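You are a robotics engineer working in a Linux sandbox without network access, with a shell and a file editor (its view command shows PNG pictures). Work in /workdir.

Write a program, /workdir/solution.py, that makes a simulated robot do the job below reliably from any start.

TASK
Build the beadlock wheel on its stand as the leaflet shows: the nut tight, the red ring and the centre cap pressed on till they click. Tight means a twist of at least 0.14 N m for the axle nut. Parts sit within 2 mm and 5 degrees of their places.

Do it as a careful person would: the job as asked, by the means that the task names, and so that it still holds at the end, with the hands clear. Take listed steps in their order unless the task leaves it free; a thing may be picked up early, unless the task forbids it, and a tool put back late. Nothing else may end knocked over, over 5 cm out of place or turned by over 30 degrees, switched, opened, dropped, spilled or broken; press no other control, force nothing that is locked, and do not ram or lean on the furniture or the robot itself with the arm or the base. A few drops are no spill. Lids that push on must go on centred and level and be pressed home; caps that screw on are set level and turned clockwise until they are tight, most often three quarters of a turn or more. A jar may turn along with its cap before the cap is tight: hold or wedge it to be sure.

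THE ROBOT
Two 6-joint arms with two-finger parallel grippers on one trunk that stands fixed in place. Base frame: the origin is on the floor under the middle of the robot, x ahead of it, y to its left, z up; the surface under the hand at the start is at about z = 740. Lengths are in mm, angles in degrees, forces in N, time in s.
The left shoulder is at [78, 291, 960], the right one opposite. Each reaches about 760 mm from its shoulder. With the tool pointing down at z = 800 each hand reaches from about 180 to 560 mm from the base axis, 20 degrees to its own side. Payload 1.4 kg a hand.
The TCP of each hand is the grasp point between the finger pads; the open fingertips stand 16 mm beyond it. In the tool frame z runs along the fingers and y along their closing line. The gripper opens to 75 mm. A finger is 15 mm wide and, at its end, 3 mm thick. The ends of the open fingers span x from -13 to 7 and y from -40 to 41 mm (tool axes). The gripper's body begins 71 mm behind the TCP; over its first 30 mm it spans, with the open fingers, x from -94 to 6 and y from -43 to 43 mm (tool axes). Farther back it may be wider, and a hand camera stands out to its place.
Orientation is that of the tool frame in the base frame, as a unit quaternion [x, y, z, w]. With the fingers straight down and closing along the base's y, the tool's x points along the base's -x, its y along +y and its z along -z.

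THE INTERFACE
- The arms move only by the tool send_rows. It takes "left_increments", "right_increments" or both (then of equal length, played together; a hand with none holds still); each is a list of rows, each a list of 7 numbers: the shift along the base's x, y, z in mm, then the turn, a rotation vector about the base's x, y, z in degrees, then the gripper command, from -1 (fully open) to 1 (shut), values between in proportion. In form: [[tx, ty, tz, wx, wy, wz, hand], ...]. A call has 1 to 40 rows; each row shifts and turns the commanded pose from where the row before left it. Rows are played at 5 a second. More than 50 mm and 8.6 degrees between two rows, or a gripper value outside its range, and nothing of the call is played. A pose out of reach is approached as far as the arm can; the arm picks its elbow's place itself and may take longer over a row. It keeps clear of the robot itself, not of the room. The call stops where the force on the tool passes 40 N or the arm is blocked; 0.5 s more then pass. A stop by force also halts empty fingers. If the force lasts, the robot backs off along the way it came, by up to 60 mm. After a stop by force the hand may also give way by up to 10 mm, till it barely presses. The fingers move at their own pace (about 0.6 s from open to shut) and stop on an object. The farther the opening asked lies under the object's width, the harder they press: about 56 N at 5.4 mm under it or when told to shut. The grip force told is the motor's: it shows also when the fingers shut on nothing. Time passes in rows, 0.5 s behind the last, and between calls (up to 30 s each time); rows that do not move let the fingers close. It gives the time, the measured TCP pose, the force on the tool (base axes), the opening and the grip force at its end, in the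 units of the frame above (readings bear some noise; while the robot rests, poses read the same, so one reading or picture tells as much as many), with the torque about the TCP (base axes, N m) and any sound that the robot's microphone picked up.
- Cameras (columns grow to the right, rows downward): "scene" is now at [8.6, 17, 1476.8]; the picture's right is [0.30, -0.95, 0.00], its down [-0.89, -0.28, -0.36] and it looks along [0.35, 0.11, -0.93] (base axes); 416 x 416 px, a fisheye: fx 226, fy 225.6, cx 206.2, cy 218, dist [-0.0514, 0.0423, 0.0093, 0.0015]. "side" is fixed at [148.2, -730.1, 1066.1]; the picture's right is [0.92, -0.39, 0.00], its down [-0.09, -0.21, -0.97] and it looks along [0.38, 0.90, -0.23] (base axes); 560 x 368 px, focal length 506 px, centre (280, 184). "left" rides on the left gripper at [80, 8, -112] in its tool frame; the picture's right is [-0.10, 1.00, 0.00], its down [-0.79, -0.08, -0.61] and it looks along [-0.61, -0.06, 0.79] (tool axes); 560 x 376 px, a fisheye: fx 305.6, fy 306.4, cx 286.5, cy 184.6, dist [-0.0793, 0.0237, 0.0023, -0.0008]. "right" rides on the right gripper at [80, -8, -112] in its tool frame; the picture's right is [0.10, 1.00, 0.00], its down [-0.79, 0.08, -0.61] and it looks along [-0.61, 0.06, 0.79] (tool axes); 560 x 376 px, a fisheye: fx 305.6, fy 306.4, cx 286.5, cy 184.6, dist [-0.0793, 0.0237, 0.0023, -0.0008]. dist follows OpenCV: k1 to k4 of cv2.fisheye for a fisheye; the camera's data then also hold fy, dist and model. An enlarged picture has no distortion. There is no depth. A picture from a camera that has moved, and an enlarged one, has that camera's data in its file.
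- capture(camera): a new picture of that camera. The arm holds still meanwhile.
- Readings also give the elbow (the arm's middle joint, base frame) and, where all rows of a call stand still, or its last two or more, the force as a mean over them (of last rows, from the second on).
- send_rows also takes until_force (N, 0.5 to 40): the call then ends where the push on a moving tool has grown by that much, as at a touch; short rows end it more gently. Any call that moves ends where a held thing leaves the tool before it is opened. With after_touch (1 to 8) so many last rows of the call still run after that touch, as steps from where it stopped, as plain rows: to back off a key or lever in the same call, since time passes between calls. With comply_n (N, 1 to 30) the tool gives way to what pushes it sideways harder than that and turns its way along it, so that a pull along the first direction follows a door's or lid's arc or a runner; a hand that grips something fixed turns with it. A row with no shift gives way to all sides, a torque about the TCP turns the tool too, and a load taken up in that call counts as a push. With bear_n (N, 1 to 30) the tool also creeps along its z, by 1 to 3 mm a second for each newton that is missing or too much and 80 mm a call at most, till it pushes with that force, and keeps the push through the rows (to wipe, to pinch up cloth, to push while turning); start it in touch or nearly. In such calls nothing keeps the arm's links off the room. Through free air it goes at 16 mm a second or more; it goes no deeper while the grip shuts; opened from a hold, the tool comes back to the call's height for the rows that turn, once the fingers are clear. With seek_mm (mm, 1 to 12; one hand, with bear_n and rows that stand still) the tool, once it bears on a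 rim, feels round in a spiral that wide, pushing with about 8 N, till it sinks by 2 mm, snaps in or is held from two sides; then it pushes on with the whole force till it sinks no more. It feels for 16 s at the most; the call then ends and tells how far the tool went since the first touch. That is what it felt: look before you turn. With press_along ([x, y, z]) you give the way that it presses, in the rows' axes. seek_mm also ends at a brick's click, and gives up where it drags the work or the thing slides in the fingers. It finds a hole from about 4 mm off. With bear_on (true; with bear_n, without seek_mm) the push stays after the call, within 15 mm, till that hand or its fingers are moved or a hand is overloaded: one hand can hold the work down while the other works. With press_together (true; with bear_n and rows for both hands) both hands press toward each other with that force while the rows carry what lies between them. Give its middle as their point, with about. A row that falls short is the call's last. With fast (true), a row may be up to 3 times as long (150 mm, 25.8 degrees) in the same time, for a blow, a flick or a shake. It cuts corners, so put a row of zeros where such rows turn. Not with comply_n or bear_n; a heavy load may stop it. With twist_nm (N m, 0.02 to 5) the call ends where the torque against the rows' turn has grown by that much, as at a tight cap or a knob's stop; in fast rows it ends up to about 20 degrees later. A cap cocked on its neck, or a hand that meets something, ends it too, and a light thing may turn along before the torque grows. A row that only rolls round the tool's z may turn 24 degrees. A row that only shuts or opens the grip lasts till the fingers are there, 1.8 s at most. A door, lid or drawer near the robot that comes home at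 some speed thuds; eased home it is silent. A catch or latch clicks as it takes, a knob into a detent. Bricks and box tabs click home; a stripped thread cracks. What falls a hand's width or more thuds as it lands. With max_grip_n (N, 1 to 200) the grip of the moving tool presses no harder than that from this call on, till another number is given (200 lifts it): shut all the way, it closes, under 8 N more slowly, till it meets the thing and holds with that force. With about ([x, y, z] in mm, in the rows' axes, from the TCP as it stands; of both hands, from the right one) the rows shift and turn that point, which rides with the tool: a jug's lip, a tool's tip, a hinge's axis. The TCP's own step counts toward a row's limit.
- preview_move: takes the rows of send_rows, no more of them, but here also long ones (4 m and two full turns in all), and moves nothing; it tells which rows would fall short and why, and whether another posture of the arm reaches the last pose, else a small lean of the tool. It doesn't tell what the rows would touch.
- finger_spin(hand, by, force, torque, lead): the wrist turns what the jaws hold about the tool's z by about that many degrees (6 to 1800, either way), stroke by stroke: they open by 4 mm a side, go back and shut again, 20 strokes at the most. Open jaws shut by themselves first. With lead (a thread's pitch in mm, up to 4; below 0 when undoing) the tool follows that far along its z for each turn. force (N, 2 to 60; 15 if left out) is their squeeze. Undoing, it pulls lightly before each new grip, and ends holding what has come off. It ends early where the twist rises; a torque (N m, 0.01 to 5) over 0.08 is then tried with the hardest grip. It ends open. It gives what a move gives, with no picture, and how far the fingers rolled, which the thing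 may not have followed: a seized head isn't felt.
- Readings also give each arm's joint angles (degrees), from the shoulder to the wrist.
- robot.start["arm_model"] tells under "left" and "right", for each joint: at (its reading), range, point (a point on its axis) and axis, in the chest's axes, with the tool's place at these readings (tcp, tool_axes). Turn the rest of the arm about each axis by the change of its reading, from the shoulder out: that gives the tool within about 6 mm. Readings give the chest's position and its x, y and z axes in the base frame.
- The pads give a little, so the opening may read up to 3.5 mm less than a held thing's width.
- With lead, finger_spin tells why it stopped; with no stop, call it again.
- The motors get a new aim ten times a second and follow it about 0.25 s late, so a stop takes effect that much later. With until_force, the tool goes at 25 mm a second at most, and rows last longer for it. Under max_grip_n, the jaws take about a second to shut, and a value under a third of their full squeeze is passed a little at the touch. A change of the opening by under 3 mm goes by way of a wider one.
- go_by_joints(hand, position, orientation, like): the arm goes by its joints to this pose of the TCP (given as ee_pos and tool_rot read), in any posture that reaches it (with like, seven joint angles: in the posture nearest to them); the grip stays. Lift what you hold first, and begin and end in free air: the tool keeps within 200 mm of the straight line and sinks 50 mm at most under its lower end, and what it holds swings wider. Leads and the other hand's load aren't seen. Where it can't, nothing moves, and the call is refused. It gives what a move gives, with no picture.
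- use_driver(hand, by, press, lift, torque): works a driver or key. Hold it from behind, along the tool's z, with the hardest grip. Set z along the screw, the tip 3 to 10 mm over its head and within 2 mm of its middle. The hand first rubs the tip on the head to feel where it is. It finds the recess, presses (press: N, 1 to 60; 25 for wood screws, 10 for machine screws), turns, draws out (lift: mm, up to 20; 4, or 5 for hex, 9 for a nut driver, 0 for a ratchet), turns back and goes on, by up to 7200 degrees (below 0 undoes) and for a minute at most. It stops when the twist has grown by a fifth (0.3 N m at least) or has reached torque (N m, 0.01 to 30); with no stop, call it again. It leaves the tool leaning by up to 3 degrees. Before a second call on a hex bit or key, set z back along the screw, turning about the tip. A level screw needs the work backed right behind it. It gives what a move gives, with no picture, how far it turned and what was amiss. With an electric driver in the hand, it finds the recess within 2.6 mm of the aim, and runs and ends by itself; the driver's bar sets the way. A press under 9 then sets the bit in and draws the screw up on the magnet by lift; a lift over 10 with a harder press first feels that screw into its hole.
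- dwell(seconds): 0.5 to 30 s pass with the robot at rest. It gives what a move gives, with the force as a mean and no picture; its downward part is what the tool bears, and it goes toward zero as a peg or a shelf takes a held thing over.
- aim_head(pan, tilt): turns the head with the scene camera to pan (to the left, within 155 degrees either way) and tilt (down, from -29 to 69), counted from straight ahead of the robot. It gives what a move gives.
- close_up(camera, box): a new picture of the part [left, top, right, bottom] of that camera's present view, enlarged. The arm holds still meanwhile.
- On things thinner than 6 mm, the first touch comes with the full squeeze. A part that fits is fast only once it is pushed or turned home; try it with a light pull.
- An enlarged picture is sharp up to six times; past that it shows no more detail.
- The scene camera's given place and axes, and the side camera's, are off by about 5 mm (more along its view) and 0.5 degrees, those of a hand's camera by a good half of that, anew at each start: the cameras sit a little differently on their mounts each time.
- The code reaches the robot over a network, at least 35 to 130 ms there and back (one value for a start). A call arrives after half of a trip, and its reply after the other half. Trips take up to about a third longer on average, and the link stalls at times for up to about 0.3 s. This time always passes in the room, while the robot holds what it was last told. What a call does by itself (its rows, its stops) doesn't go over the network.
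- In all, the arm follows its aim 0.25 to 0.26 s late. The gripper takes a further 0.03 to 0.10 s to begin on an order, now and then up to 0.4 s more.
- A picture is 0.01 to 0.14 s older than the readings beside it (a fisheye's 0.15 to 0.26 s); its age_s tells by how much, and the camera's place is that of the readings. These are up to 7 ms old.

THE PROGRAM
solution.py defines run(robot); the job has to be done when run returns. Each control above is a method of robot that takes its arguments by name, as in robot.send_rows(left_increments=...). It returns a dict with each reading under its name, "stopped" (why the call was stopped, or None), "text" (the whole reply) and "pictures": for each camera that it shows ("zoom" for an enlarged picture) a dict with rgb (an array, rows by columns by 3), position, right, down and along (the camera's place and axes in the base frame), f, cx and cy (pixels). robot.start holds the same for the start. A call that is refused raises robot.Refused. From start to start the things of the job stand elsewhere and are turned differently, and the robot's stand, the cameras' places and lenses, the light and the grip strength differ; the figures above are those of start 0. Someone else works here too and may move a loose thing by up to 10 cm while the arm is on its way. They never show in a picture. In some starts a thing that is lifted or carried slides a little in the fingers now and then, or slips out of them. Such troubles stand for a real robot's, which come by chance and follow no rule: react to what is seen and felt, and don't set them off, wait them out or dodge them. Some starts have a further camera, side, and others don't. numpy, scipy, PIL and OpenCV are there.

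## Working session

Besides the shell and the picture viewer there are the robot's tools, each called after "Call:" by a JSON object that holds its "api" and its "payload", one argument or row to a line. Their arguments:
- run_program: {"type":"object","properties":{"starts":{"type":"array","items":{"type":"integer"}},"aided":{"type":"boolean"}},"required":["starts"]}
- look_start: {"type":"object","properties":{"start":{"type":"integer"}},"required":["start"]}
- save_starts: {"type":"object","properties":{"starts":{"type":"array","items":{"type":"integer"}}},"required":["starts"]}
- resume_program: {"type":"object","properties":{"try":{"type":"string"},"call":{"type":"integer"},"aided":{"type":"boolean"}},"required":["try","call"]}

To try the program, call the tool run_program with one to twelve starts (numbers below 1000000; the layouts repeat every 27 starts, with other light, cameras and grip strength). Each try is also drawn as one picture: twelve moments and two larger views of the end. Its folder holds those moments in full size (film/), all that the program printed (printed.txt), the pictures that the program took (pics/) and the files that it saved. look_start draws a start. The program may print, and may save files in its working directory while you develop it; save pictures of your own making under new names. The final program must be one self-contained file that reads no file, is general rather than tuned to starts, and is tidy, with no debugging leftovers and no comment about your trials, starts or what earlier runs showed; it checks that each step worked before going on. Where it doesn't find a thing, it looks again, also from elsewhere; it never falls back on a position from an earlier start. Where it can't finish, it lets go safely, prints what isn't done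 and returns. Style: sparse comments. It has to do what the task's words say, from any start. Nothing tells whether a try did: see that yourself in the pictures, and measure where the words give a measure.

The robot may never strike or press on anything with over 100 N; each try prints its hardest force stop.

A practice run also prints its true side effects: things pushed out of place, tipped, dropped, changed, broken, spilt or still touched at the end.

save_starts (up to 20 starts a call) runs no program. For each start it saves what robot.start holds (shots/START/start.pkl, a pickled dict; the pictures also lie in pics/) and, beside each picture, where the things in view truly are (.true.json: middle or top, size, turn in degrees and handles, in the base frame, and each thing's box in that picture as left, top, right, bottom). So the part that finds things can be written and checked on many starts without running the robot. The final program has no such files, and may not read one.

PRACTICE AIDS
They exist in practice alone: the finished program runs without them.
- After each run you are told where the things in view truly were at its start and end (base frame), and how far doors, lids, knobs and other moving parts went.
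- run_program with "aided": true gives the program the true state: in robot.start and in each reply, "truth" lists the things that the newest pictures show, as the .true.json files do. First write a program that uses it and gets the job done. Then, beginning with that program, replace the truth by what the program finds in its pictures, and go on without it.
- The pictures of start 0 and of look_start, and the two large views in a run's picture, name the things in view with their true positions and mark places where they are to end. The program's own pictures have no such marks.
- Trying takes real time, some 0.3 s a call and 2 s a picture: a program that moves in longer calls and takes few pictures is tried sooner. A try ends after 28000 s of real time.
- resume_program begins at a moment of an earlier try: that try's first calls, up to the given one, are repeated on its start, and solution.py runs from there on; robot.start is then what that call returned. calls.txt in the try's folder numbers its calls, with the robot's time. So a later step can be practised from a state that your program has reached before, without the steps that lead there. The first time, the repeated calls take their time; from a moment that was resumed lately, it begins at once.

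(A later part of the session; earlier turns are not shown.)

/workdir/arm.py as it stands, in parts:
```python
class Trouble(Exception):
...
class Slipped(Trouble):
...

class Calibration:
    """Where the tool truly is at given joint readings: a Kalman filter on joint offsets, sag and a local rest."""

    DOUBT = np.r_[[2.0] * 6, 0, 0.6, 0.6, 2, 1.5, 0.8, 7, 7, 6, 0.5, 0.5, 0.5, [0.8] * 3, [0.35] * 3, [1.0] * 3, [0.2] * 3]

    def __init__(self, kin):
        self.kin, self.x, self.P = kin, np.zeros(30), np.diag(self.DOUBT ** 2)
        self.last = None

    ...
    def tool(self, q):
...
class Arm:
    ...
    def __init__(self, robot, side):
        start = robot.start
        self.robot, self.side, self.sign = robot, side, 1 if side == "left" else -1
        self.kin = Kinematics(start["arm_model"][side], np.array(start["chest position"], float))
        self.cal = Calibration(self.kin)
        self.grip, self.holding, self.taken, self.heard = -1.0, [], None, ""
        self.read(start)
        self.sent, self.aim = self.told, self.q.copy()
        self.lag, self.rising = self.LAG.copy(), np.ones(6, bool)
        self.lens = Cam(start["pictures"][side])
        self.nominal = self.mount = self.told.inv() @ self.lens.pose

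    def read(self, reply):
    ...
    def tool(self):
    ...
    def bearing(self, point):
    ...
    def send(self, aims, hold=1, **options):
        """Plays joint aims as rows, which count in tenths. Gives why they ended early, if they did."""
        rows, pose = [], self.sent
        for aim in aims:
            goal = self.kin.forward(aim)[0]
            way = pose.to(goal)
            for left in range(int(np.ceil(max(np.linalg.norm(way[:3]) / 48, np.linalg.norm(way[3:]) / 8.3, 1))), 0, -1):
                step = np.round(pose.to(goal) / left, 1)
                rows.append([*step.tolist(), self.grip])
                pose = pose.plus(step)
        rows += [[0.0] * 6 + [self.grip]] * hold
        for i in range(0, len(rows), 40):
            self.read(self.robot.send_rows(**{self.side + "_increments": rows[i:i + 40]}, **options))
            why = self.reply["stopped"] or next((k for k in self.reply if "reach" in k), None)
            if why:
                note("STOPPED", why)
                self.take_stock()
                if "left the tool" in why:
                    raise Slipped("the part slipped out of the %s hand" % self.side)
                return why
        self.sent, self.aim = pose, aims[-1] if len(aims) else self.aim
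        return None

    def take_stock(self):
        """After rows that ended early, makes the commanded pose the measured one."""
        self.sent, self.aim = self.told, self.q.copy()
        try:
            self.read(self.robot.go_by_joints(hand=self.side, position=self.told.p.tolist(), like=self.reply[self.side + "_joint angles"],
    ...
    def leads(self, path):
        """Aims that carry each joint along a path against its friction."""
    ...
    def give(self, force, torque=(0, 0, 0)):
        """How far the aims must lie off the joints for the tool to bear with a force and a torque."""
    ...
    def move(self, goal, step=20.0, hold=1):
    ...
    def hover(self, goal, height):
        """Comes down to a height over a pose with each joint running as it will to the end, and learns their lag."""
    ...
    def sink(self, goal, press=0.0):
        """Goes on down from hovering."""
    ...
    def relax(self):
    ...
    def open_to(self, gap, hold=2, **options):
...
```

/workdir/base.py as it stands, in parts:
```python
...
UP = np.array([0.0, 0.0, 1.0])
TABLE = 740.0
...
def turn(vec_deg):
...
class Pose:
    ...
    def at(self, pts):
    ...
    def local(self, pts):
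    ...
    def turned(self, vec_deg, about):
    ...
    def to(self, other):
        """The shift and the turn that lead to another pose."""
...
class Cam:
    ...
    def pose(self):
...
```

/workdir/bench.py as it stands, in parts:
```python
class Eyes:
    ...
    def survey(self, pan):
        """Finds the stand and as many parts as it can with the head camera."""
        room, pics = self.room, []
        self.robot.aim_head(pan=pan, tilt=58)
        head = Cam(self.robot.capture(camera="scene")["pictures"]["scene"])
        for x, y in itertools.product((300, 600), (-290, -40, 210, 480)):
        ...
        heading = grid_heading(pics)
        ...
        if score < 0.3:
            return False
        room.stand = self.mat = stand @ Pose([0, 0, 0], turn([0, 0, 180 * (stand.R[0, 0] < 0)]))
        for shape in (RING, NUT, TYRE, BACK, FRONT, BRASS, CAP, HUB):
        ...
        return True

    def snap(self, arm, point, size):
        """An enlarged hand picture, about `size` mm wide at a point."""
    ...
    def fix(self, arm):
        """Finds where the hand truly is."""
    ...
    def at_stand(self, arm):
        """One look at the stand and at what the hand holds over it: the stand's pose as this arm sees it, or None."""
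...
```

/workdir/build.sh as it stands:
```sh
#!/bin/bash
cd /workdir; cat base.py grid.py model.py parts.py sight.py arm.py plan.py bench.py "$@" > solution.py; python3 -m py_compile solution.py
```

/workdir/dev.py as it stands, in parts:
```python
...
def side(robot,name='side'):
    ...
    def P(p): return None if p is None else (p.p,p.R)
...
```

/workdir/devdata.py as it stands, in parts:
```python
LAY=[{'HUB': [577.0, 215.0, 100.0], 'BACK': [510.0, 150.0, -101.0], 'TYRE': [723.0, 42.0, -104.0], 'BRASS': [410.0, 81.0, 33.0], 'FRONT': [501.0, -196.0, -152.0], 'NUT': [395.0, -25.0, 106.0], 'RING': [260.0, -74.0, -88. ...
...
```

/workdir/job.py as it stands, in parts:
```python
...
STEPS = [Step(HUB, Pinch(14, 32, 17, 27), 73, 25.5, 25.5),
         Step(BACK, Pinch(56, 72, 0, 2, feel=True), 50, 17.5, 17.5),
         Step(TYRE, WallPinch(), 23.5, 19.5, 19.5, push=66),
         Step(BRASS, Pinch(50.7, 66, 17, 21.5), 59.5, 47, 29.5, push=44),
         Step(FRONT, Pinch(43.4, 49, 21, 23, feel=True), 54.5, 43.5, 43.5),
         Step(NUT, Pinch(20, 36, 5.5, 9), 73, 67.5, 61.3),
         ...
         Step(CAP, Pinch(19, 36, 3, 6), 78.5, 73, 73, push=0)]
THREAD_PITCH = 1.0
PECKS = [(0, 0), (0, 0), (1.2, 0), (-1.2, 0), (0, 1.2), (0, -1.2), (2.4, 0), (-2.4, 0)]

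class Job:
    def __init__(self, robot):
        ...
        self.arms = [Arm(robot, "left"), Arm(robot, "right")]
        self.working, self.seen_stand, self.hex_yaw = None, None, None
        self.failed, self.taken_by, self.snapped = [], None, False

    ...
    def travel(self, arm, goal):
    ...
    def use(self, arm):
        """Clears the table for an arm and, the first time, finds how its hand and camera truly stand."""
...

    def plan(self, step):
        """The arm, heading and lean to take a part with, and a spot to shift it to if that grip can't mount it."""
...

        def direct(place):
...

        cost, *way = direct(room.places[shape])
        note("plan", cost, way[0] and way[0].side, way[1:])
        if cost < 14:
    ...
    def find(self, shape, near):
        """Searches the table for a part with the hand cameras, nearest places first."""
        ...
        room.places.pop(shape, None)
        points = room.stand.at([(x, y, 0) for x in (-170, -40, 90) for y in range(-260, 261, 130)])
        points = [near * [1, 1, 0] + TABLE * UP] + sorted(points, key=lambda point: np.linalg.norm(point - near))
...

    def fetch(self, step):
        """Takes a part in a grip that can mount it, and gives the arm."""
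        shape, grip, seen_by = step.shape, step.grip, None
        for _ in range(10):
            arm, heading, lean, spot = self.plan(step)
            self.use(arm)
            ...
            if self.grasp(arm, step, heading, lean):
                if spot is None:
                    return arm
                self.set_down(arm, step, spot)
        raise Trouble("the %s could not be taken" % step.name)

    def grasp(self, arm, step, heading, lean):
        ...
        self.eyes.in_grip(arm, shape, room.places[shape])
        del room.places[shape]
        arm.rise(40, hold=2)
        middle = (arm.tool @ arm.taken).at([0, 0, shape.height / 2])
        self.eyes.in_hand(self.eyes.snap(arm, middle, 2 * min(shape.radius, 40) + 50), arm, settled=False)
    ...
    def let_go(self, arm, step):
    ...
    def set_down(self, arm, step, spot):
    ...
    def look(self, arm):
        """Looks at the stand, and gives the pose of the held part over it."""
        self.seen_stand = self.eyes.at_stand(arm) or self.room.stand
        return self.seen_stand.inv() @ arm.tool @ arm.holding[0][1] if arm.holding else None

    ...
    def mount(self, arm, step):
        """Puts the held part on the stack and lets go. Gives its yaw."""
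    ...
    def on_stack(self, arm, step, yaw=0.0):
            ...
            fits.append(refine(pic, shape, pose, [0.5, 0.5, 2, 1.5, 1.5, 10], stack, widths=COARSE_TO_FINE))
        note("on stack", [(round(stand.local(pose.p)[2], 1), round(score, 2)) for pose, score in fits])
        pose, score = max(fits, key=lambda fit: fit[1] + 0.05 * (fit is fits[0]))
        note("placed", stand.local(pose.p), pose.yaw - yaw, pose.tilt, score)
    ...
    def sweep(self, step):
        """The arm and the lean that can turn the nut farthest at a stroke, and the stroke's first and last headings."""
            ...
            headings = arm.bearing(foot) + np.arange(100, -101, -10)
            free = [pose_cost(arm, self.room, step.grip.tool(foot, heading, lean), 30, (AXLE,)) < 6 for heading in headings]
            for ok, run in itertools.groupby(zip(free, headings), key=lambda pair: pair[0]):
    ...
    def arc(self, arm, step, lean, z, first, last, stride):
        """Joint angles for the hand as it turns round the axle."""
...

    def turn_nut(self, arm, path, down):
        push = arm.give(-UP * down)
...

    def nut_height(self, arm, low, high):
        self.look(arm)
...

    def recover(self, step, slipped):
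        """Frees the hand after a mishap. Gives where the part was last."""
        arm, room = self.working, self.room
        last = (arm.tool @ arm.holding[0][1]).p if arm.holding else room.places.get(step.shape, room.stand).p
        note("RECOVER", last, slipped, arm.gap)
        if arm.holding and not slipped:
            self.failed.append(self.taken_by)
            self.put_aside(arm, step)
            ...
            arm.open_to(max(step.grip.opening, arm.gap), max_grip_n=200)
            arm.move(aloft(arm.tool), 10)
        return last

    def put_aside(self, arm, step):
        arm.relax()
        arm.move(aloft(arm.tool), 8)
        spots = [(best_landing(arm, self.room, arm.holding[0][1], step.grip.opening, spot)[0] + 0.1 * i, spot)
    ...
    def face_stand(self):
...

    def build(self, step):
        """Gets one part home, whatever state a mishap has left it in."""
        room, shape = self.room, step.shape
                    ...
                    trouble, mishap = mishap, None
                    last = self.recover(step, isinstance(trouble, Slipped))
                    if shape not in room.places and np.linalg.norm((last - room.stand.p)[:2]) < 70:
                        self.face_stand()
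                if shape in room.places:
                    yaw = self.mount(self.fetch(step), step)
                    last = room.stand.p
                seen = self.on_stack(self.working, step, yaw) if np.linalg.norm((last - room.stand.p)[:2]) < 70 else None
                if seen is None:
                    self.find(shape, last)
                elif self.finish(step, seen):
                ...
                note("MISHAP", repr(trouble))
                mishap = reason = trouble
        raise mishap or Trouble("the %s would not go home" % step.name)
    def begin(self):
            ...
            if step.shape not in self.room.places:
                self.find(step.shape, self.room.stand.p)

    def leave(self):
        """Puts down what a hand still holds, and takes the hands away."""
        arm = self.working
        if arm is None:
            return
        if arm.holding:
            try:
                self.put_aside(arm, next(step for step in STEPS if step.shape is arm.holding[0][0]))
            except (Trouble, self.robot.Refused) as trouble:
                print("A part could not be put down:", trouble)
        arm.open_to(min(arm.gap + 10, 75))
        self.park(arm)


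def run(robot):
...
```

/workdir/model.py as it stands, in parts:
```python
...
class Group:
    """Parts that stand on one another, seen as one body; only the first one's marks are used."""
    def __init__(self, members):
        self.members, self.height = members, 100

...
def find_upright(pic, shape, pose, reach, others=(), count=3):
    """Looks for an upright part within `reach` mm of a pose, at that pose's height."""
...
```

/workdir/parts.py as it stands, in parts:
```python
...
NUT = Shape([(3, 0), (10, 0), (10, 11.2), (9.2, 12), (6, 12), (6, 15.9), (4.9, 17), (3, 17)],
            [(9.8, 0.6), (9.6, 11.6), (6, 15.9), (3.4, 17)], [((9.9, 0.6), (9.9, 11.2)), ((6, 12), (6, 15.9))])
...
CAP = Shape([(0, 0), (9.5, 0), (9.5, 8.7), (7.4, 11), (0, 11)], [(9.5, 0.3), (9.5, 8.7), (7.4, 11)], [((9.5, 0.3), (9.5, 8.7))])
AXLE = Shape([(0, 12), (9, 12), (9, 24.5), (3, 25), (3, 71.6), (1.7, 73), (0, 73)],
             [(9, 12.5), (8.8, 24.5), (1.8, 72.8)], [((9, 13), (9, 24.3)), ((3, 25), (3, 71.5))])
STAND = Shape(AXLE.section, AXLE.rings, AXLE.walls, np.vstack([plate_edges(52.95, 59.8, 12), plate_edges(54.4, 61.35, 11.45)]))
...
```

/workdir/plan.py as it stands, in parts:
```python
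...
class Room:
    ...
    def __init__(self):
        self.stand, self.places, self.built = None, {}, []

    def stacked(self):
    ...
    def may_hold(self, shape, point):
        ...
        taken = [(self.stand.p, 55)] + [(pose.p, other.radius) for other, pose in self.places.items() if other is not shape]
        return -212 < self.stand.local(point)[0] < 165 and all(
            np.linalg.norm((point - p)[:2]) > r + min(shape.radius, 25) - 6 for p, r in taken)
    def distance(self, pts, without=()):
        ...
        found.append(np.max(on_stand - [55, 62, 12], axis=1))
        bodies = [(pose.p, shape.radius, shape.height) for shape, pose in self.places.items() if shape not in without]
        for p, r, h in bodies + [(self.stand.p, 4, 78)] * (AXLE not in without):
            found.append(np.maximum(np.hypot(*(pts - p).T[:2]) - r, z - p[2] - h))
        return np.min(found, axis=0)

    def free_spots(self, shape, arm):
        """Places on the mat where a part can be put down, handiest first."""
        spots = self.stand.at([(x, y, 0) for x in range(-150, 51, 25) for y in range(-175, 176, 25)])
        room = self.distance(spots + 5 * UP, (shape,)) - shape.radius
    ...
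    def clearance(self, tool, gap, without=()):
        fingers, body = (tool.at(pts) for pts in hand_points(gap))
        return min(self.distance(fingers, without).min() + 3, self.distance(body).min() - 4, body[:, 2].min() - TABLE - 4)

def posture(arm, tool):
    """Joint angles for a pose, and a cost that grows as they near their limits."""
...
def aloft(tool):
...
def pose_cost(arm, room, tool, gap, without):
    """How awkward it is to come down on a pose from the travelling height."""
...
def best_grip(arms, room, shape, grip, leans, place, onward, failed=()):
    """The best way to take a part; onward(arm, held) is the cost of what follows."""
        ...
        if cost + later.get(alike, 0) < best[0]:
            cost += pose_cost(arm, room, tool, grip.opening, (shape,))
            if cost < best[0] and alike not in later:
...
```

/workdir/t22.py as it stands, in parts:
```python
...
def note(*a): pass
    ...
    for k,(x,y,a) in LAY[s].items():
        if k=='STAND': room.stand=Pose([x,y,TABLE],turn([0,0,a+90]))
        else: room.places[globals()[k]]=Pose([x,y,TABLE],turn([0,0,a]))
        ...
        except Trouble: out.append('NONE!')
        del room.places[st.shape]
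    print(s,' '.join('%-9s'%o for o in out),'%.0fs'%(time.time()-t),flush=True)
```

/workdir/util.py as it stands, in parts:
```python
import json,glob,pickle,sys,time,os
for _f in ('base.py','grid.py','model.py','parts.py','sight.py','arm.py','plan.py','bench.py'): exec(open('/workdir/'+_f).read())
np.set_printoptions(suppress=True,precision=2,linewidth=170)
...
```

View /workdir/v/a.png

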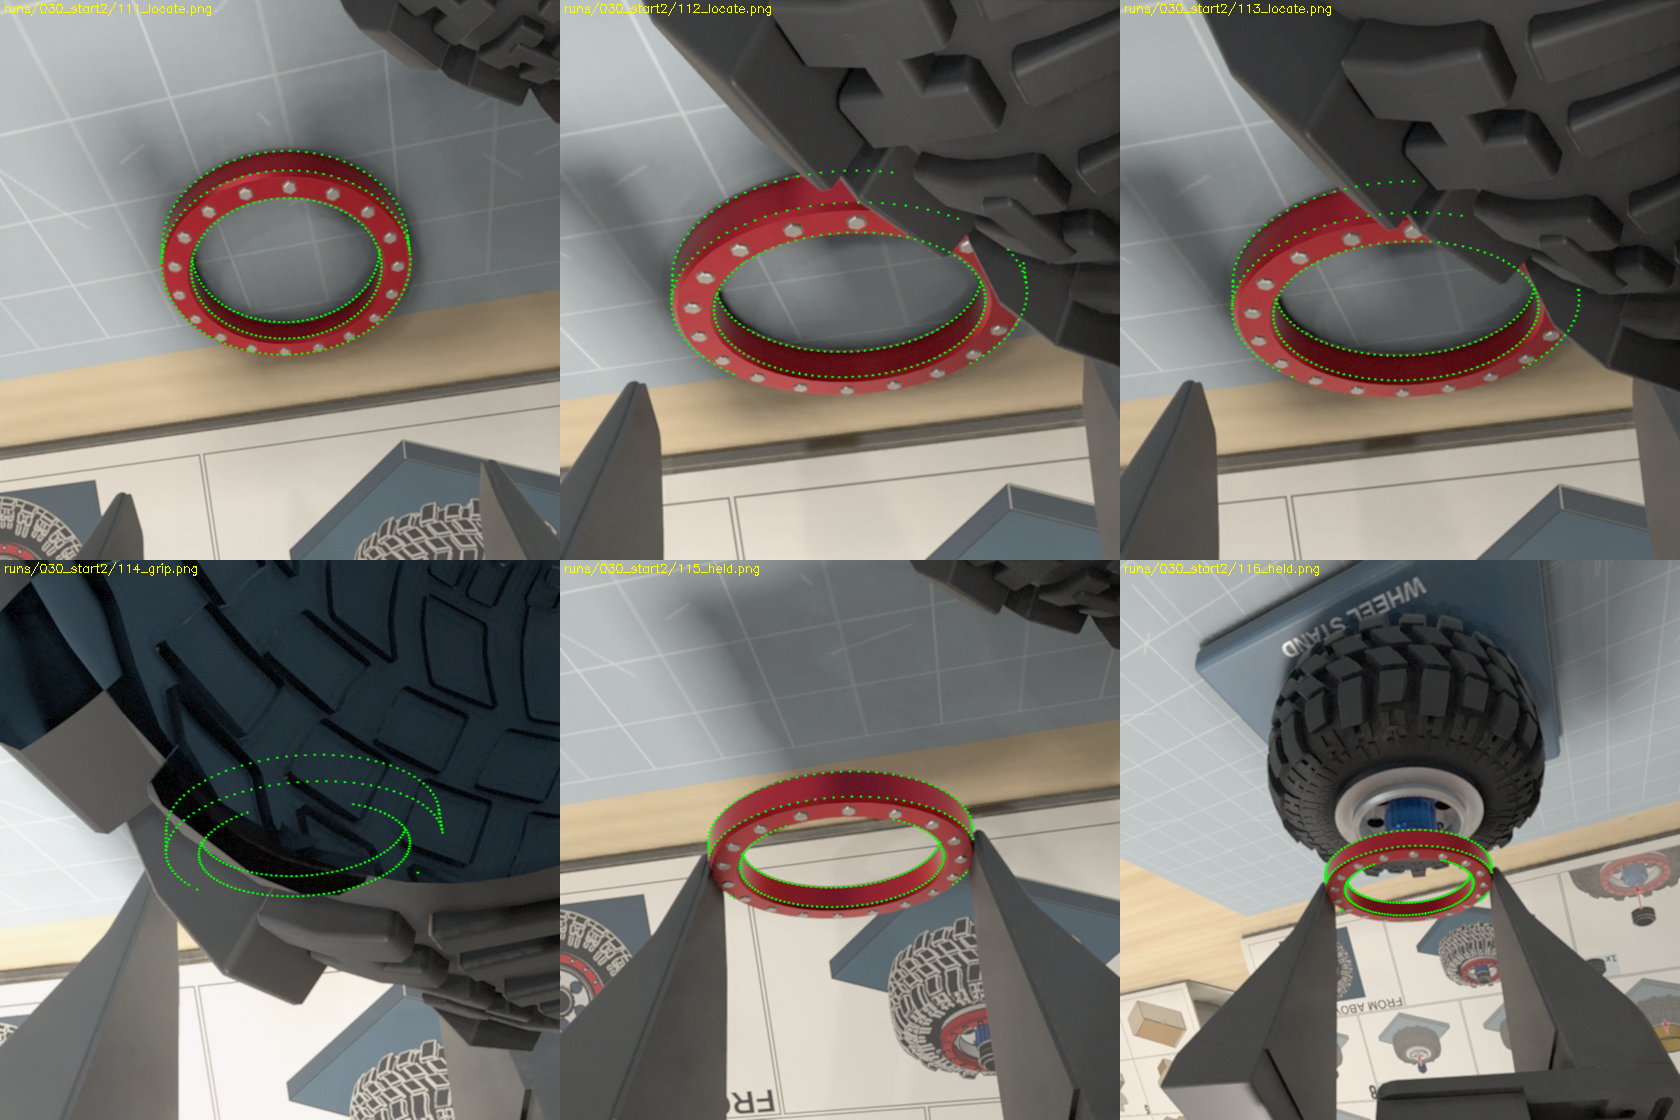

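```bash
cd /workdir && cat > t30.py <<'EOF'
from util import *
from devdata import LAY
for s in range(27):
    x,y,a=LAY[s]['STAND'];S=Pose([x,y,TABLE],turn([0,0,a+90]));seen={}
    for c in ('scene','side','left','right'):
        f=f'shots/{s}/pics/000_{c}.true.json'
        if os.path.exists(f):
            for t in json.load(open(f))['things']:
                if 'size' in t: seen[t['name']]=t
    print(s,[x,y,a+90],[(n,S.local(t['centre']).round().tolist(),t['size'],t['yaw']-a) for n,t in seen.items() if n not in('hexagon hub','back rim half','brass weight ring','crawler tyre','front rim half','axle nut','beadlock ring','centre cap','wheel stand') and 'mailer' not in n and np.linalg.norm(S.local(t['centre'])[:2])<480])
EOF
python3 t30.py
```

```text
0 [516.0, 0.0, -45.0] [('printed bumper', [-45.0, -350.0, 9.0], [116.0, 24.0, 17.0], 84.0), ('wheel leaflet', [313.0, -75.0, 133.0], [420.0, 193.0, 265.0], 1.0)]
1 [410.0, -35.0, -45.0] [('wheel leaflet', [309.0, -88.0, 133.0], [420.0, 193.0, 265.0], 7.0), ('printed bumper', [-45.0, -350.0, 9.0], [116.0, 24.0, 17.0], 84.0)]
2 [465.0, 165.0, 0.0] [('printed bumper', [-45.0, -350.0, 9.0], [116.0, 24.0, 17.0], 84.0), ('wheel leaflet', [275.0, -55.0, 133.0], [420.0, 193.0, 265.0], 0.0)]
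3 [465.0, 65.0, 0.0] [('printed bumper', [-45.0, -350.0, 9.0], [116.0, 24.0, 17.0], 84.0)]
4 [481.0, -35.0, -45.0] [('printed bumper', [-45.0, -350.0, 9.0], [116.0, 24.0, 17.0], 84.0), ('wheel leaflet', [291.0, -52.0, 133.0], [420.0, 193.0, 265.0], -1.0)]
5 [552.0, 35.0, -45.0] [('printed bumper', [-46.0, -350.0, 9.0], [116.0, 24.0, 17.0], 84.0)]
6 [481.0, 35.0, -45.0] [('printed bumper', [-45.0, -349.0, 9.0], [116.0, 24.0, 17.0], 84.0), ('wheel leaflet', [303.0, -57.0, 133.0], [420.0, 193.0, 265.0], -4.0)]
7 [481.0, 35.0, -45.0] [('printed bumper', [-45.0, -349.0, 9.0], [116.0, 24.0, 17.0], 84.0), ('wheel leaflet', [323.0, 5.0, 133.0], [420.0, 193.0, 265.0], -3.0)]
8 [552.0, -106.0, -45.0] [('printed bumper', [-45.0, -351.0, 9.0], [116.0, 24.0, 17.0], 84.0)]
9 [481.0, 35.0, -45.0] [('printed bumper', [-45.0, -349.0, 9.0], [116.0, 24.0, 17.0], 84.0), ('wheel leaflet', [293.0, -120.0, 133.0], [420.0, 193.0, 265.0], -3.0)]
10 [515.0, 115.0, 0.0] [('printed bumper', [-45.0, -350.0, 9.0], [116.0, 24.0, 17.0], 84.0)]
11 [481.0, -35.0, -45.0] [('printed bumper', [-45.0, -350.0, 9.0], [116.0, 24.0, 17.0], 84.0), ('wheel leaflet', [300.0, -79.0, 133.0], [420.0, 193.0, 265.0], -1.0)]
12 [516.0, 0.0, -45.0] [('printed bumper', [-45.0, -350.0, 9.0], [116.0, 24.0, 17.0], 84.0)]
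13 [410.0, -35.0, -45.0] [('wheel leaflet', [308.0, -96.0, 133.0], [420.0, 193.0, 265.0], 4.0), ('printed bumper', [-45.0, -350.0, 9.0], [116.0, 24.0, 17.0], 84.0)]
14 [481.0, -35.0, -45.0] [('printed bumper', [-45.0, -350.0, 9.0], [116.0, 24.0, 17.0], 84.0), ('wheel leaflet', [275.0, 2.0, 133.0], [420.0, 193.0, 265.0], -9.0)]
15 [410.0, -35.0, -45.0] [('printed bumper', [-45.0, -350.0, 9.0], [116.0, 24.0, 17.0], 84.0), ('wheel leaflet', [303.0, -51.0, 133.0], [420.0, 193.0, 265.0], -4.0)]
16 [481.0, 35.0, -45.0] [('printed bumper', [-45.0, -349.0, 9.0], [116.0, 24.0, 17.0], 84.0), ('wheel leaflet', [274.0, -113.0, 133.0], [420.0, 193.0, 265.0], -3.0)]
17 [365.0, 415.0, 0.0] [('printed bumper', [-45.0, -350.0, 9.0], [116.0, 24.0, 17.0], 84.0)]
18 [552.0, 35.0, -45.0] [('printed bumper', [-46.0, -350.0, 9.0], [116.0, 24.0, 17.0], 84.0)]
19 [481.0, 35.0, -45.0] [('printed bumper', [-45.0, -349.0, 9.0], [116.0, 24.0, 17.0], 84.0), ('wheel leaflet', [301.0, 7.0, 133.0], [420.0, 193.0, 265.0], -1.0)]
20 [410.0, -35.0, -45.0] [('wheel leaflet', [260.0, -26.0, 133.0], [420.0, 193.0, 265.0], -10.0), ('printed bumper', [-45.0, -350.0, 9.0], [116.0, 24.0, 17.0], 84.0)]
21 [481.0, 35.0, -45.0] [('printed bumper', [-45.0, -349.0, 9.0], [116.0, 24.0, 17.0], 84.0), ('wheel leaflet', [304.0, -38.0, 133.0], [420.0, 193.0, 265.0], 4.0)]
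22 [445.0, -71.0, -45.0] [('printed bumper', [-45.0, -349.0, 9.0], [116.0, 24.0, 17.0], 84.0), ('wheel leaflet', [318.0, -52.0, 133.0], [420.0, 193.0, 265.0], -1.0)]
23 [481.0, 35.0, -45.0] [('printed bumper', [-45.0, -349.0, 9.0], [116.0, 24.0, 17.0], 84.0), ('wheel leaflet', [283.0, 21.0, 133.0], [420.0, 193.0, 265.0], -2.0)]
24 [465.0, 165.0, 0.0] [('printed bumper', [-45.0, -350.0, 9.0], [116.0, 24.0, 17.0], 84.0), ('wheel leaflet', [296.0, -16.0, 133.0], [420.0, 193.0, 265.0], -8.0)]
25 [445.0, -71.0, -45.0] [('printed bumper', [-45.0, -349.0, 9.0], [116.0, 24.0, 17.0], 84.0), ('wheel leaflet', [283.0, -35.0, 133.0], [420.0, 193.0, 265.0], -1.0)]
26 [481.0, 35.0, -45.0] [('printed bumper', [-45.0, -349.0, 9.0], [116.0, 24.0, 17.0], 84.0), ('wheel leaflet', [313.0, -0.0, 133.0], [420.0, 193.0, 265.0], 10.0)]
```

```bash
cd /workdir && python3 - <<'EOF'
s=open('job.py').read()
a=s.index('    def turn_nut(');b=s.index('    def nut_height(')
s=s[:a]+'''    def stroke(self, arm, step, lean, z, first, last, squeeze, stride):
        """Grips the nut, and gives the aims that turn it while bearing on it lightly."""
        arm.move(step.grip.tool(self.seen_stand.at([0, 0, z]), first, lean), hold=0)
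        arm.open_to(0, 5, max_grip_n=squeeze)
        push = arm.give(-UP * 3)
        return [aim + push for aim in arm.leads(self.arc(arm, step, lean, z - 0.5, first, last, stride))]

    def back_stroke(self, arm, step, lean, z, first, last):
        arm.open_to(30, 2)
        arm.send(arm.leads(self.arc(arm, step, lean, z, last, first, 16)), 2, fast=True)

    def screw(self, step, z):
        """Runs the nut down with a light grip, which slips before it can do harm, and then tightens it."""
        arm, lean, first, last = self.sweep(step)
        note("sweep", arm.side, lean, first - last)
        self.use(arm)
        arm.open_to(30, 0)
        self.travel(arm, step.grip.tool(self.room.stand.at([0, 0, z + 25]), first, lean))
        self.look(arm)
        arm.hover(step.grip.tool(self.seen_stand.at([0, 0, z]), first, lean), 8)
        self.look(arm)
        arm.sink(step.grip.tool(self.seen_stand.at([0, 0, z]), first, lean))
        advance, idle, running = THREAD_PITCH * (first - last) / 360, 0, []
        while z > step.seat + 0.7:
            before = z
            for _ in range(int(np.clip((z - step.seat) / advance, 1, 5))):
                arm.send(self.stroke(arm, step, lean, z, first, last, 14, 12), 3, fast=True)
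                note("stroke", z, arm.gap, arm.force, arm.torque, arm.aim - arm.q)
                running.append(arm.torque[2])
                z -= advance
                self.back_stroke(arm, step, lean, z, first, last)
            z = self.nut_height(arm, z, before)
            idle = idle + 1 if z > before - 0.2 else 0
            if idle and z < step.seat + 1.5:
                break
            if idle > 1:
                raise Trouble("the nut does not run down its thread")
        self.tighten(arm, step, lean, first, last, max(np.median(running or [0.1]), 0.05))
        self.let_go(arm, step)

    def tighten(self, arm, step, lean, first, last, friction):
        """Turns on with the full grip, a little at a time, till the twist beyond the wrist's friction is ample."""
        most = 0.0
        for _ in range(int(900 / (first - last)) + 1):
            aims = self.stroke(arm, step, lean, step.seat + 0.2, first, last, 200, 6)
            for i in range(0, len(aims), 3):
                arm.send(aims[i:i + 3], 3)
                note("twist", arm.torque, arm.gap, (arm.aim - arm.q)[5], arm.heard)
                most = max(most, arm.torque[2] - friction)
                if most > AMPLE_TWIST:
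                    return
            arm.relax()
            self.back_stroke(arm, step, lean, step.seat, first, last)
        if most < 1.3 * TIGHT:
            raise Trouble("the nut would not tighten")

'''+s[b:]
s=s.replace("THREAD_PITCH = 1.0\n","THREAD_PITCH, TIGHT, AMPLE_TWIST = 1.0, 0.14, 0.24\n")
s=s.replace("59.5, 47, 29.5, push=44","59.5, 47, 30, push=44")
s=s.replace('''        note("on stack", [(round(stand.local(pose.p)[2], 1), round(score, 2)) for pose, score in fits])
''','''            if fits[-1][1] > 0.58:
                break
        note("on stack", np.array([(stand.local(pose.p)[2], score) for pose, score in fits]).T)
''')
s=s.replace('''        self.seen_stand = self.eyes.at_stand(arm) or self.room.stand
''','''        self.seen_stand = self.eyes.at_stand(arm) or self.eyes.at_stand(arm)
        if self.seen_stand is None:
            raise StandLost("the stand is not where it was")
''')
s=s.replace('''        self.working, self.seen_stand''','''        self.working, self.seen_stand''')
s=s.replace('''    def recover(self, step, slipped):
        """Frees the hand after a mishap. Gives where the part was last."""
        arm, room = self.working, self.room
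        last = (arm.tool @ arm.holding[0][1]).p if arm.holding else room.places.get(step.shape, room.stand).p
        note("RECOVER", last, slipped, arm.gap)
        if arm.holding and not slipped:
''','''    def recover(self, step, mishap):
        """Frees the hand after a mishap. Gives where the part was last."""
        arm, room = self.working, self.room
        last = (arm.tool @ arm.holding[0][1]).p if arm.holding else room.places.get(step.shape, room.stand).p
        note("RECOVER", last, arm.gap)
        if arm.holding and not isinstance(mishap, Slipped):
''')
s=s.replace('''            arm.move(aloft(arm.tool), 10)
        return last
''','''            arm.move(aloft(arm.tool), 10)
        if isinstance(mishap, StandLost):
            self.face_stand()
            self.eyes.find_stand(self.working)
        return last
''')
s=s.replace("last = self.recover(step, isinstance(trouble, Slipped))","last = self.recover(step, trouble)").replace("mishap = reason = trouble","mishap = trouble")
s=s.replace("points = room.stand.at([(x, y, 0) for x in (-170","points = room.layout.at([(x, y, 0) for x in (-170")
s=s.replace('''        del room.places[shape]
''','''        del room.places[shape]
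        arm.span = arm.gap
''')
open('job.py','w').write(s)

s=open('arm.py').read()
s=s.replace('''class Calibration:''','''class StandLost(Trouble):
    pass


class Calibration:''',1)
s=s.replace('''self.grip, self.holding, self.taken, self.heard = -1.0, [], None, ""''','''self.grip, self.holding, self.taken, self.span, self.heard = -1.0, [], None, 0.0, ""''')
s=s.replace('''            for left in range(int(np.ceil(max(np.linalg.norm(way[:3]) / 48, np.linalg.norm(way[3:]) / 8.3, 1))), 0, -1):''','''            rows_long = max(np.linalg.norm(way[:3]) / 48, np.linalg.norm(way[3:]) / 8.3) / (3 if options.get("fast") else 1)
            for left in range(max(int(np.ceil(rows_long)), 1), 0, -1):''')
s=s.replace('''                if "left the tool" in why:
                    raise Slipped("the part slipped out of the %s hand" % self.side)
                return why
        self.sent, self.aim = pose, aims[-1] if len(aims) else self.aim
        return None
''','''                break
        else:
            self.sent, self.aim = pose, aims[-1] if len(aims) else self.aim
        if self.holding and ("left the tool" in str(why) or self.gap < self.span - 6):
            raise Slipped("a part slipped out of the %s hand" % self.side)
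        return why
''')
open('arm.py','w').write(s)

s=open('plan.py').read()
s=s.replace("self.stand, self.places, self.built = None, {}, []","self.layout, self.stand, self.places, self.built = None, None, {}, []")
s=s.replace("-212 < self.stand.local(point)[0] < 165","-212 < self.layout.local(point)[0] < 180")
s=s.replace('''        bodies = [(pose.p, shape.radius, shape.height) for shape, pose in self.places.items() if shape not in without]
        for p, r, h in bodies + [(self.stand.p, 4, 78)] * (AXLE not in without):
            found.append(np.maximum(np.hypot(*(pts - p).T[:2]) - r, z - p[2] - h))
''','''        for shape, pose in [*self.places.items(), *self.stacked() * (AXLE not in without)]:
            if shape not in without:
                found.append(np.maximum(np.hypot(*(pts - pose.p).T[:2]) - shape.radius, z - pose.p[2] - shape.height))
''')
s=s.replace("spots = self.stand.at([(x, y, 0) for x in range(-150","spots = self.layout.at([(x, y, 0) for x in range(-150")
s=s.replace('''        return min(self.distance(fingers, without).min() + 3, self.distance(body).min() - 4, body[:, 2].min() - TABLE - 4)''','''        off_leaflet = (145 - self.layout.local(body) @ [0.8, 0, -0.6]).min()
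        return min(self.distance(fingers, without).min() + 3, self.distance(body).min() - 4, body[:, 2].min() - TABLE - 4, off_leaflet)''')
s=s.replace("cost += pose_cost(arm, room, tool, grip.opening, (shape,))","cost += pose_cost(arm, room, tool, grip.opening, (shape, AXLE) if place.p[2] > TABLE + 5 else (shape,))")
open('plan.py','w').write(s)

s=open('bench.py').read()
s=s.replace("room.stand = self.mat = stand @ Pose","room.layout = room.stand = self.mat = stand @ Pose")
s+='''
    def find_stand(self, arm):
        """Searches for the stand round its last place."""
        room = self.room
        self.fix(arm)
        pic = self.snap(arm, room.stand.p, 400)
        stack = Group([(STAND, Pose([0, 0, 0])), *room.built])
        stand, score = max((find_upright(pic, stack, room.stand.turned([0, 0, yaw], room.stand.p), 115, room.places.items())
                            for yaw in range(-60, 61, 12)), key=lambda fit: fit[1])
        note("find stand", room.stand.to(stand), score)
        if score > 0.3:
            room.stand = stand
'''
open('bench.py','w').write(s)
s=open('model.py').read()
s=s.replace("self.members, self.height = members, 100","self.members, self.height, self.sixfold, self.marks = members, 100, False, members[0][0].marks")
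open('model.py','w').write(s)
s=open('t22.py').read()
s=s.replace("room.stand=Pose","room.layout=room.stand=Pose").replace("        del room.places[st.shape]","        del room.places[st.shape];room.built.append((st.shape,Pose([0,0,st.seat])))\n        if st.shape is NUT: a,l,f,e=job.sweep(st);out.append('[%s%d:%d]'%(a.side[0],l,f-e));job.working=a")
open('t22.py','w').write(s)
EOF
grep -n "hex_yaw" job.py; (python3 t22.py $(seq 0 13) > v/1.txt 2>&1 &) ; python3 t22.py $(seq 14 26) > v/2.txt 2>&1; sleep 20; cat v/1.txt v/2.txt
```

```text
29:        self.working, self.seen_stand, self.hex_yaw = None, None, None
67:        yaw = self.hex_yaw if step.shape in (BACK, FRONT) else None
316:            self.hex_yaw = pose.yaw
321:            self.hex_yaw = hub.yaw if sure > 0.35 else self.hex_yaw
0 l30/-10   l30/-15   l-45/90   l30/0     r30/30    r30/0     [r30:100] l30/-29   l30/0     15s
1 r20/-10   l20/-15   l-45/60   l30/-59   r10/15    r20/0     [r10:200] r10/0     r10/30    17s
2 l10/-10   l10/30    l-45/30   l20/0     l20/0     l10/0     [l10:200] l30/45    l10/0     14s
3 l20/-8    r30/0     l-45/30   l30/0     l10/-15   l20/0     [l10:200] l30/0     l20/0     17s
4 r20/-23   l30/15    l-45/90   l30/0     r20/0     l30/-30   [r20:160] r20/0     r20/15    17s
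5 l30/5     l30/0     l-45/75   l30/0     l30/0     l30/0     [l30:80]  l30/0     NONE!     24s
6 r30/17    l20/15    l-45/75   l20/0     l30/0     l20/0     [l20:160] l20/0     r30/14    14s
7 r30/-28   l20/-15   l-45/75   l20/0     l20/-45   l20/0     [l20:160] r30/0     l30/0     18s
8 r20/71    l30/0>498,53 r-45/75   r20/0     r20/0     r50/30>410,-70 [r30:120] r20/0     r20/0     23s
9 l40/-20>498,264 r30/-15   l-45/75   l20/0     r30/30    r30/14    [l20:160] l20/0     l20/0     17s
10 l20/2     l20/75    l-45/30   l20/0     l30/0     l30/0     [l10:160] l30/0     l40/15>390,40 20s
11 l30/-50   r30/0     r45/-90   l30/0     r20/30    l30/0     [r20:160] r20/0     l30/0     17s
12 l30/-12   l30/15    l-45/75   l30/0     r30/0     l30/0     [l30:100] l30/0     r30/0     17s
13 r-30/-50>356,53 l20/0     l-45/75   r20/-15   r10/-15   l20/0     [l10:180] r10/15    r20/0     16s
14 l30/25    r20/0     l-45/75   l30/0     r20/-15   r20/0     [r20:160] r20/60    l30/0     18s
15 l20/0     r20/0     l-45/60   r10/30    r10/0     r10/15    [r10:200] r-20/-15>303,35 l20/0     22s
16 l20/-26   l20/30    l-45/60   l20/0     l30/15    l20/0     [l20:160] l20/-15   l20/-30   17s
17 l30/25    l0/0      l-45/30   l-20/0>365,590 l0/0      l0/-60    [l10:200] l0/0      l0/-30    13s
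18 l30/-8    l30/-14   l-45/75   l30/0     l30/15    l30/-15   [l30:80]  l30/0     l30/0     12s
19 l30/24    l20/0     l-45/75   l20/-30   l20/0     r30/15    [l20:160] r30/0     l20/0     17s
20 l20/18    l20/0     l-45/60   r20/0     r10/0     r10/0     [r10:200] r10/30    l-30/75>445,141 19s
21 l20/-18   l20/0     l-45/60   l20/0     l20/0     l20/-60   [l20:160] l20/-30   r30/-60   18s
22 r30/-3    l30/-15   r-45/75   r20/0     r10/60    r10/0     [r10:200] r20/-45   r-20/0>321,17 23s
23 l-20/43>498,264 l20/0     l-45/75   l20/0     l20/0     r40/0>286,52 [l20:160] l30/15    r30/0     21s
24 l20/0     l10/0     l-45/45   l10/0     l30/15    l30/-15   [l10:200] r30/0>315,40 l20/0     16s
25 l30/12    r20/0     r-45/60   l30/-30   r10/0     r40/30>374,35 [r10:200] r10/0     r10/-15   19s
26 r30/11    r40/0>286,52 l-45/45   l20/0     l30/0     l20/0     [l20:160] l20/0     l20/-15   21s
```

```bash
cd /workdir && cat > t31.py <<'EOF'
from util import *
from devdata import LAY
exec(open('job.py').read())
class R: pass
def note(*a): pass
def setup(s,upto):
    r=R();r.start=pickle.load(open(f'shots/{s}/start.pkl','rb'))
    job=Job(r);room=job.room;job.hex_yaw=17
    for k,(x,y,a) in LAY[s].items():
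        if k=='STAND': room.layout=room.stand=Pose([x,y,TABLE],turn([0,0,a+90]))
        else: room.places[globals()[k]]=Pose([x,y,TABLE],turn([0,0,a]))
    for st in STEPS[:upto]: del room.places[st.shape];room.built.append((st.shape,Pose([0,0,st.seat])))
    return job,room
if __name__=='__main__':
    job,room=setup(5,7);st=STEPS[7];P=room.places[CAP];print(P.p,room.stand.p,room.stand.local(P.p))
    for arm in job.arms:
        print(arm.side,np.linalg.norm((P.p-arm.kin.pts[0])[:2]))
        for lean in (20,30,40,50):
            print(lean,[(round(posture(arm,st.grip.tool(P.p,arm.bearing(P.p)+d,lean))[1],1),round(room.clearance(st.grip.tool(P.p,arm.bearing(P.p)+d,lean),36,(CAP,)))) for d in range(-45,46,15)])
    for s in (0,5,8):
        job,room=setup(s,5);st=STEPS[5];foot=room.stand.at([0,0,61])
        for arm in job.arms:
            print(s,arm.side,np.linalg.norm((foot-arm.kin.pts[0])[:2]))
            for lean in (10,20,30,40): print('  ',lean,np.array([posture(arm,st.grip.tool(foot,arm.bearing(foot)+d,lean))[1] for d in range(-100,101,20)]).round(1),np.array([pose_cost(arm,room,st.grip.tool(foot,arm.bearing(foot)+d,lean),30,(AXLE,)) for d in range(-100,101,20)]).round(1))
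EOF
python3 t31.py | sed 's/np.float64//g'
```

```text
[663.  -3. 740.] [552.  35. 740.] [105.36  51.62   0.  ]
left 674.7123979889506
20 [(inf, 15), (inf, 15), (inf, 6), (inf, 0), (inf, 0), (inf, 6), (inf, 14)]
30 [(inf, 8), (inf, 6), (inf, -8), (inf, -14), (inf, -14), (inf, -8), (inf, 4)]
40 [(inf, -1), (inf, -1), (inf, -19), (inf, -30), (inf, -30), (inf, -20), (inf, -1)]
50 [(inf, -8), ((13.1), -12), ((4.6), -18), ((3.6), -41), ((4.6), -42), ((13.1), -19), (inf, -12)]
right 672.1285740094673
20 [(inf, 0), (inf, 0), (inf, 6), (inf, 15), (inf, 15), (inf, 15), (inf, 22)]
30 [(inf, -14), (inf, -13), (inf, -7), (inf, 8), (inf, 8), (inf, 15), (inf, 23)]
40 [(inf, -30), (inf, -30), (inf, -8), (inf, -1), (inf, 1), (inf, 14), (inf, 10)]
50 [(inf, -43), ((10.3), -29), ((4.1), -12), ((3.3), -12), ((4.1), 2), ((10.3), 9), (inf, -9)]
0 left 545.6966373361668
   10 [inf inf inf inf inf inf inf inf inf inf inf] [inf inf inf inf inf inf inf inf inf inf inf]
   20 [ inf  inf 16.9  6.   4.1  3.6  4.1  6.  16.7  inf  inf] [inf inf inf inf 8.4 7.  8.4 inf inf inf inf]
   30 [inf inf 4.3 1.7 1.1 1.  1.1 1.7 4.3 inf inf] [inf inf 8.9 2.7 1.6 1.4 1.6 2.7 8.8 inf inf]
   40 [inf inf 2.2 0.8 0.4 0.4 0.4 0.8 2.2 inf inf] [inf inf 3.4 1.1 0.6 0.5 0.6 1.1 3.4 inf inf]
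0 right 545.8065774612835
   10 [inf inf inf inf inf inf inf inf inf inf inf] [inf inf inf inf inf inf inf inf inf inf inf]
   20 [ inf  inf 17.   6.   4.1  3.6  4.1  6.1 17.4  inf  inf] [inf inf inf inf 8.5 7.1 8.5 inf inf inf inf]
   30 [inf inf 4.3 1.8 1.1 1.  1.1 1.8 4.4 inf inf] [inf inf 8.9 2.7 1.6 1.4 1.6 2.7 9.  inf inf]
   40 [inf inf 2.2 0.8 0.4 0.4 0.4 0.8 2.3 inf inf] [inf inf 3.4 1.1 0.6 0.5 0.6 1.1 3.4 inf inf]
5 left 558.6927778305354
   10 [inf inf inf inf inf inf inf inf inf inf inf] [inf inf inf inf inf inf inf inf inf inf inf]
   20 [ inf  inf  inf 17.2  7.9  6.6  7.9 17.1  inf  inf  inf] [inf inf inf inf inf inf inf inf inf inf inf]
   30 [inf inf 8.3 2.6 1.6 1.3 1.6 2.6 8.3 inf inf] [inf inf inf 4.3 2.3 2.  2.3 4.3 inf inf inf]
   40 [inf inf 3.4 1.  0.6 0.5 0.6 1.  3.4 inf inf] [inf inf 5.7 1.4 0.8 0.6 0.8 1.4 5.7 inf inf]
5 right 595.1954468911872
   10 [inf inf inf inf inf inf inf inf inf inf inf] [inf inf inf inf inf inf inf inf inf inf inf]
   20 [inf inf inf inf inf inf inf inf inf inf inf] [inf inf inf inf inf inf inf inf inf inf inf]
   30 [inf inf inf inf 5.9 4.5 5.9 inf inf inf inf] [ inf  inf  inf  inf 16.2  9.2 16.1  inf  inf  inf  inf]
   40 [inf inf inf 3.  1.4 1.1 1.4 3.  inf inf inf] [inf inf inf 4.7 1.9 1.5 1.9 4.7 inf inf inf]
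8 left 637.8234943932373
   10 [inf inf inf inf inf inf inf inf inf inf inf] [inf inf inf inf inf inf inf inf inf inf inf]
   20 [inf inf inf inf inf inf inf inf inf inf inf] [inf inf inf inf inf inf inf inf inf inf inf]
   30 [inf inf inf inf inf inf inf inf inf inf inf] [inf inf inf inf inf inf inf inf inf inf inf]
   40 [inf inf inf inf 6.6 4.5 6.6 inf inf inf inf] [ inf  inf  inf  inf 17.   7.9 17.   inf  inf  inf  inf]
8 right 528.9034032788974
   10 [inf inf inf inf inf inf inf inf inf inf inf] [inf inf inf inf inf inf inf inf inf inf inf]
   20 [ inf 15.5  5.   2.9  2.2  2.   2.2  3.   5.1 15.7  inf] [ inf  inf 12.7  5.3  3.7  3.3  3.7  5.4 12.8  inf  inf]
   30 [ inf 10.6  2.4  1.1  0.7  0.7  0.7  1.1  2.4 10.7  inf] [inf inf 3.9 1.6 1.  0.9 1.  1.6 3.9 inf inf]
   40 [inf 9.6 1.5 0.6 0.3 0.3 0.3 0.6 1.5 9.7 inf] [inf inf 2.1 0.7 0.4 0.4 0.4 0.7 2.1 inf inf]
```

```bash
cd /workdir && python3 - <<'EOF'
s=open('job.py').read()
s=s.replace("30, (AXLE,)) < 6 for heading","30, (AXLE,)) < 9.5 for heading")
s=s.replace('''    def plan(self, step):''','''    def plan(self, step, shift=False):''')
s=s.replace('''        cost, *way = direct(room.places[shape])
        note("plan", cost, way[0] and way[0].side, way[1:])''','''        cost, *way = (np.inf, None) if shift else direct(room.places[shape])
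        note("plan", cost, way[0] and way[0].side, np.array(way[1:]))''')
s=s.replace('''    def fetch(self, step):
        """Takes a part in a grip that can mount it, and gives the arm."""''','''    def fetch(self, step, shift=False):
        """Takes a part in a grip that can mount it, and gives the arm; or only shifts it to a handier spot."""''')
s=s.replace("arm, heading, lean, spot = self.plan(step)","arm, heading, lean, spot = self.plan(step, shift)")
s=s.replace('''                if spot is None:
                    return arm
                self.set_down(arm, step, spot)
''','''                if spot is not None:
                    self.set_down(arm, step, spot)
                if spot is None or shift:
                    return arm
''')
s=s.replace('''    def build(self, step):
        """Gets one part home, whatever state a mishap has left it in."""''','''    def build(self, step, shift=False):
        """Gets one part home (or only shifted), whatever state a mishap has left it in."""''')
s=s.replace('''                if shape in room.places:
                    yaw = self.mount(self.fetch(step), step)
                    last = room.stand.p
''','''                if shape in room.places:
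                    arm = self.fetch(step, shift)
                    if shift:
                        return
                    yaw, last = self.mount(arm, step), room.stand.p
''')
s=s.replace('''                self.find(step.shape, self.room.stand.p)

''','''                self.find(step.shape, self.room.stand.p)
        for step in STEPS[3:]:
            if self.hidden_later(step):
                self.build(step, shift=True)

    def hidden_later(self, step):
        """Whether the wheel, once it has grown, will keep the hands from a part."""
        later, done = copy.copy(self.room), STEPS[:STEPS.index(step)]
        later.built = [(earlier.shape, Pose([0, 0, earlier.seat])) for earlier in done]
        later.places = {shape: place for shape, place in later.places.items() if shape not in dict(later.built)}
        now, then = (best_grip(self.arms, room, step.shape, step.grip, step.grip.leans, room.places[step.shape], lambda *_: 0)[0]
                     for room in (self.room, later))
        note("later", step.name, now, then)
        return then > max(now + 5, 16)

''')
open('job.py','w').write(s)
EOF
cat > t32.py <<'EOF'
exec(open('t31.py').read().split("if __name__")[0])
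for s in map(int,sys.argv[1:]):
    job,room=setup(s,0);out=[]
    def note(*a):
        if a[0]=='later': out.append('%.0f/%.0f'%a[2:])
    t=time.time();r=[job.hidden_later(st) for st in STEPS[3:]];print(s,out,r,'%.0f'%(time.time()-t),flush=True)
EOF
(python3 t32.py $(seq 0 13) > v/1.txt 2>&1 &) ; python3 t32.py $(seq 14 26) > v/2.txt 2>&1; sleep 10; cat v/1.txt v/2.txt; ./build.sh dev.py job.py
```

```text
0 ['1/1', '2/2', '1/2', '2/2', '1/1'] [np.False_, np.False_, np.False_, np.False_, np.False_] 5
1 ['7/8', '2/2', '2/3', '2/2', '2/2'] [np.False_, np.False_, np.False_, np.False_, np.False_] 14
2 ['1/1', '3/3', '1/1', '7/12', '2/1'] [np.False_, np.False_, np.False_, np.False_, np.False_] 10
3 ['2/2', '1/1', '2/1', '1/1', '1/2'] [np.False_, np.False_, np.False_, np.False_, np.False_] 6
4 ['2/2', '1/1', '5/5', '3/3', '1/1'] [np.False_, np.False_, np.False_, np.False_, np.False_] 8
5 ['1/1', '3/3', '2/2', '1/1', 'inf/inf'] [np.False_, np.False_, np.False_, np.False_, False] 9
6 ['1/1', '1/1', '1/1', '1/1', '6/7'] [np.False_, np.False_, np.False_, np.False_, np.False_] 5
7 ['1/1', '3/3', '4/4', '8/7', '1/1'] [np.False_, np.False_, np.False_, np.False_, np.False_] 10
8 ['2/2', '1/1', '13/15', '1/1', '2/1'] [np.False_, np.False_, np.False_, np.False_, np.False_] 6
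9 ['1/1', '1/1', '6/7', '1/1', '1/1'] [np.False_, np.False_, np.False_, np.False_, np.False_] 5
10 ['1/1', '1/1', '6/5', '4/4', '13/13'] [np.False_, np.False_, np.False_, np.False_, np.False_] 11
11 ['3/3', '1/1', '2/2', '1/1', '8/7'] [np.False_, np.False_, np.False_, np.False_, np.False_] 9
12 ['1/1', '1/1', '2/2', '1/1', '3/3'] [np.False_, np.False_, np.False_, np.False_, np.False_] 6
13 ['4/4', '1/1', '1/1', '1/1', '1/2'] [np.False_, np.False_, np.False_, np.False_, np.False_] 6
14 ['1/1', '1/1', '2/2', '2/2', '1/1'] [np.False_, np.False_, np.False_, np.False_, np.False_] 4
15 ['2/2', '2/2', '2/2', '10/10', '2/1'] [np.False_, np.False_, np.False_, np.False_, np.False_] 14
16 ['1/1', '1/1', '1/2', '2/2', '1/2'] [np.False_, np.False_, np.False_, np.False_, np.False_] 6
17 ['7/7', '1/1', '7/7', '2/2', '4/4'] [np.False_, np.False_, np.False_, np.False_, np.False_] 12
18 ['2/2', '1/1', '1/1', '1/1', '2/2'] [np.False_, np.False_, np.False_, np.False_, np.False_] 4
19 ['4/4', '1/1', '5/6', '1/1', '1/1'] [np.False_, np.False_, np.False_, np.False_, np.False_] 8
20 ['1/1', '1/1', '1/1', '2/2', '11/11'] [np.False_, np.False_, np.False_, np.False_, np.False_] 10
21 ['2/1', '1/1', '2/2', '2/2', '1/1'] [np.False_, np.False_, np.False_, np.False_, np.False_] 4
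22 ['2/3', '3/3', '2/2', '1/1', '8/8'] [np.False_, np.False_, np.False_, np.False_, np.False_] 11
23 ['1/1', '1/1', '10/10', '1/2', '2/2'] [np.False_, np.False_, np.False_, np.False_, np.False_] 7
24 ['1/1', '6/6', '6/6', '5/5', '2/2'] [np.False_, np.False_, np.False_, np.False_, np.False_] 11
25 ['5/5', '1/1', '10/13', '1/1', '2/2'] [np.False_, np.False_, np.False_, np.False_, np.False_] 11
26 ['1/1', '1/1', '1/1', '1/1', '4/4'] [np.False_, np.False_, np.False_, np.False_, np.False_] 5
```

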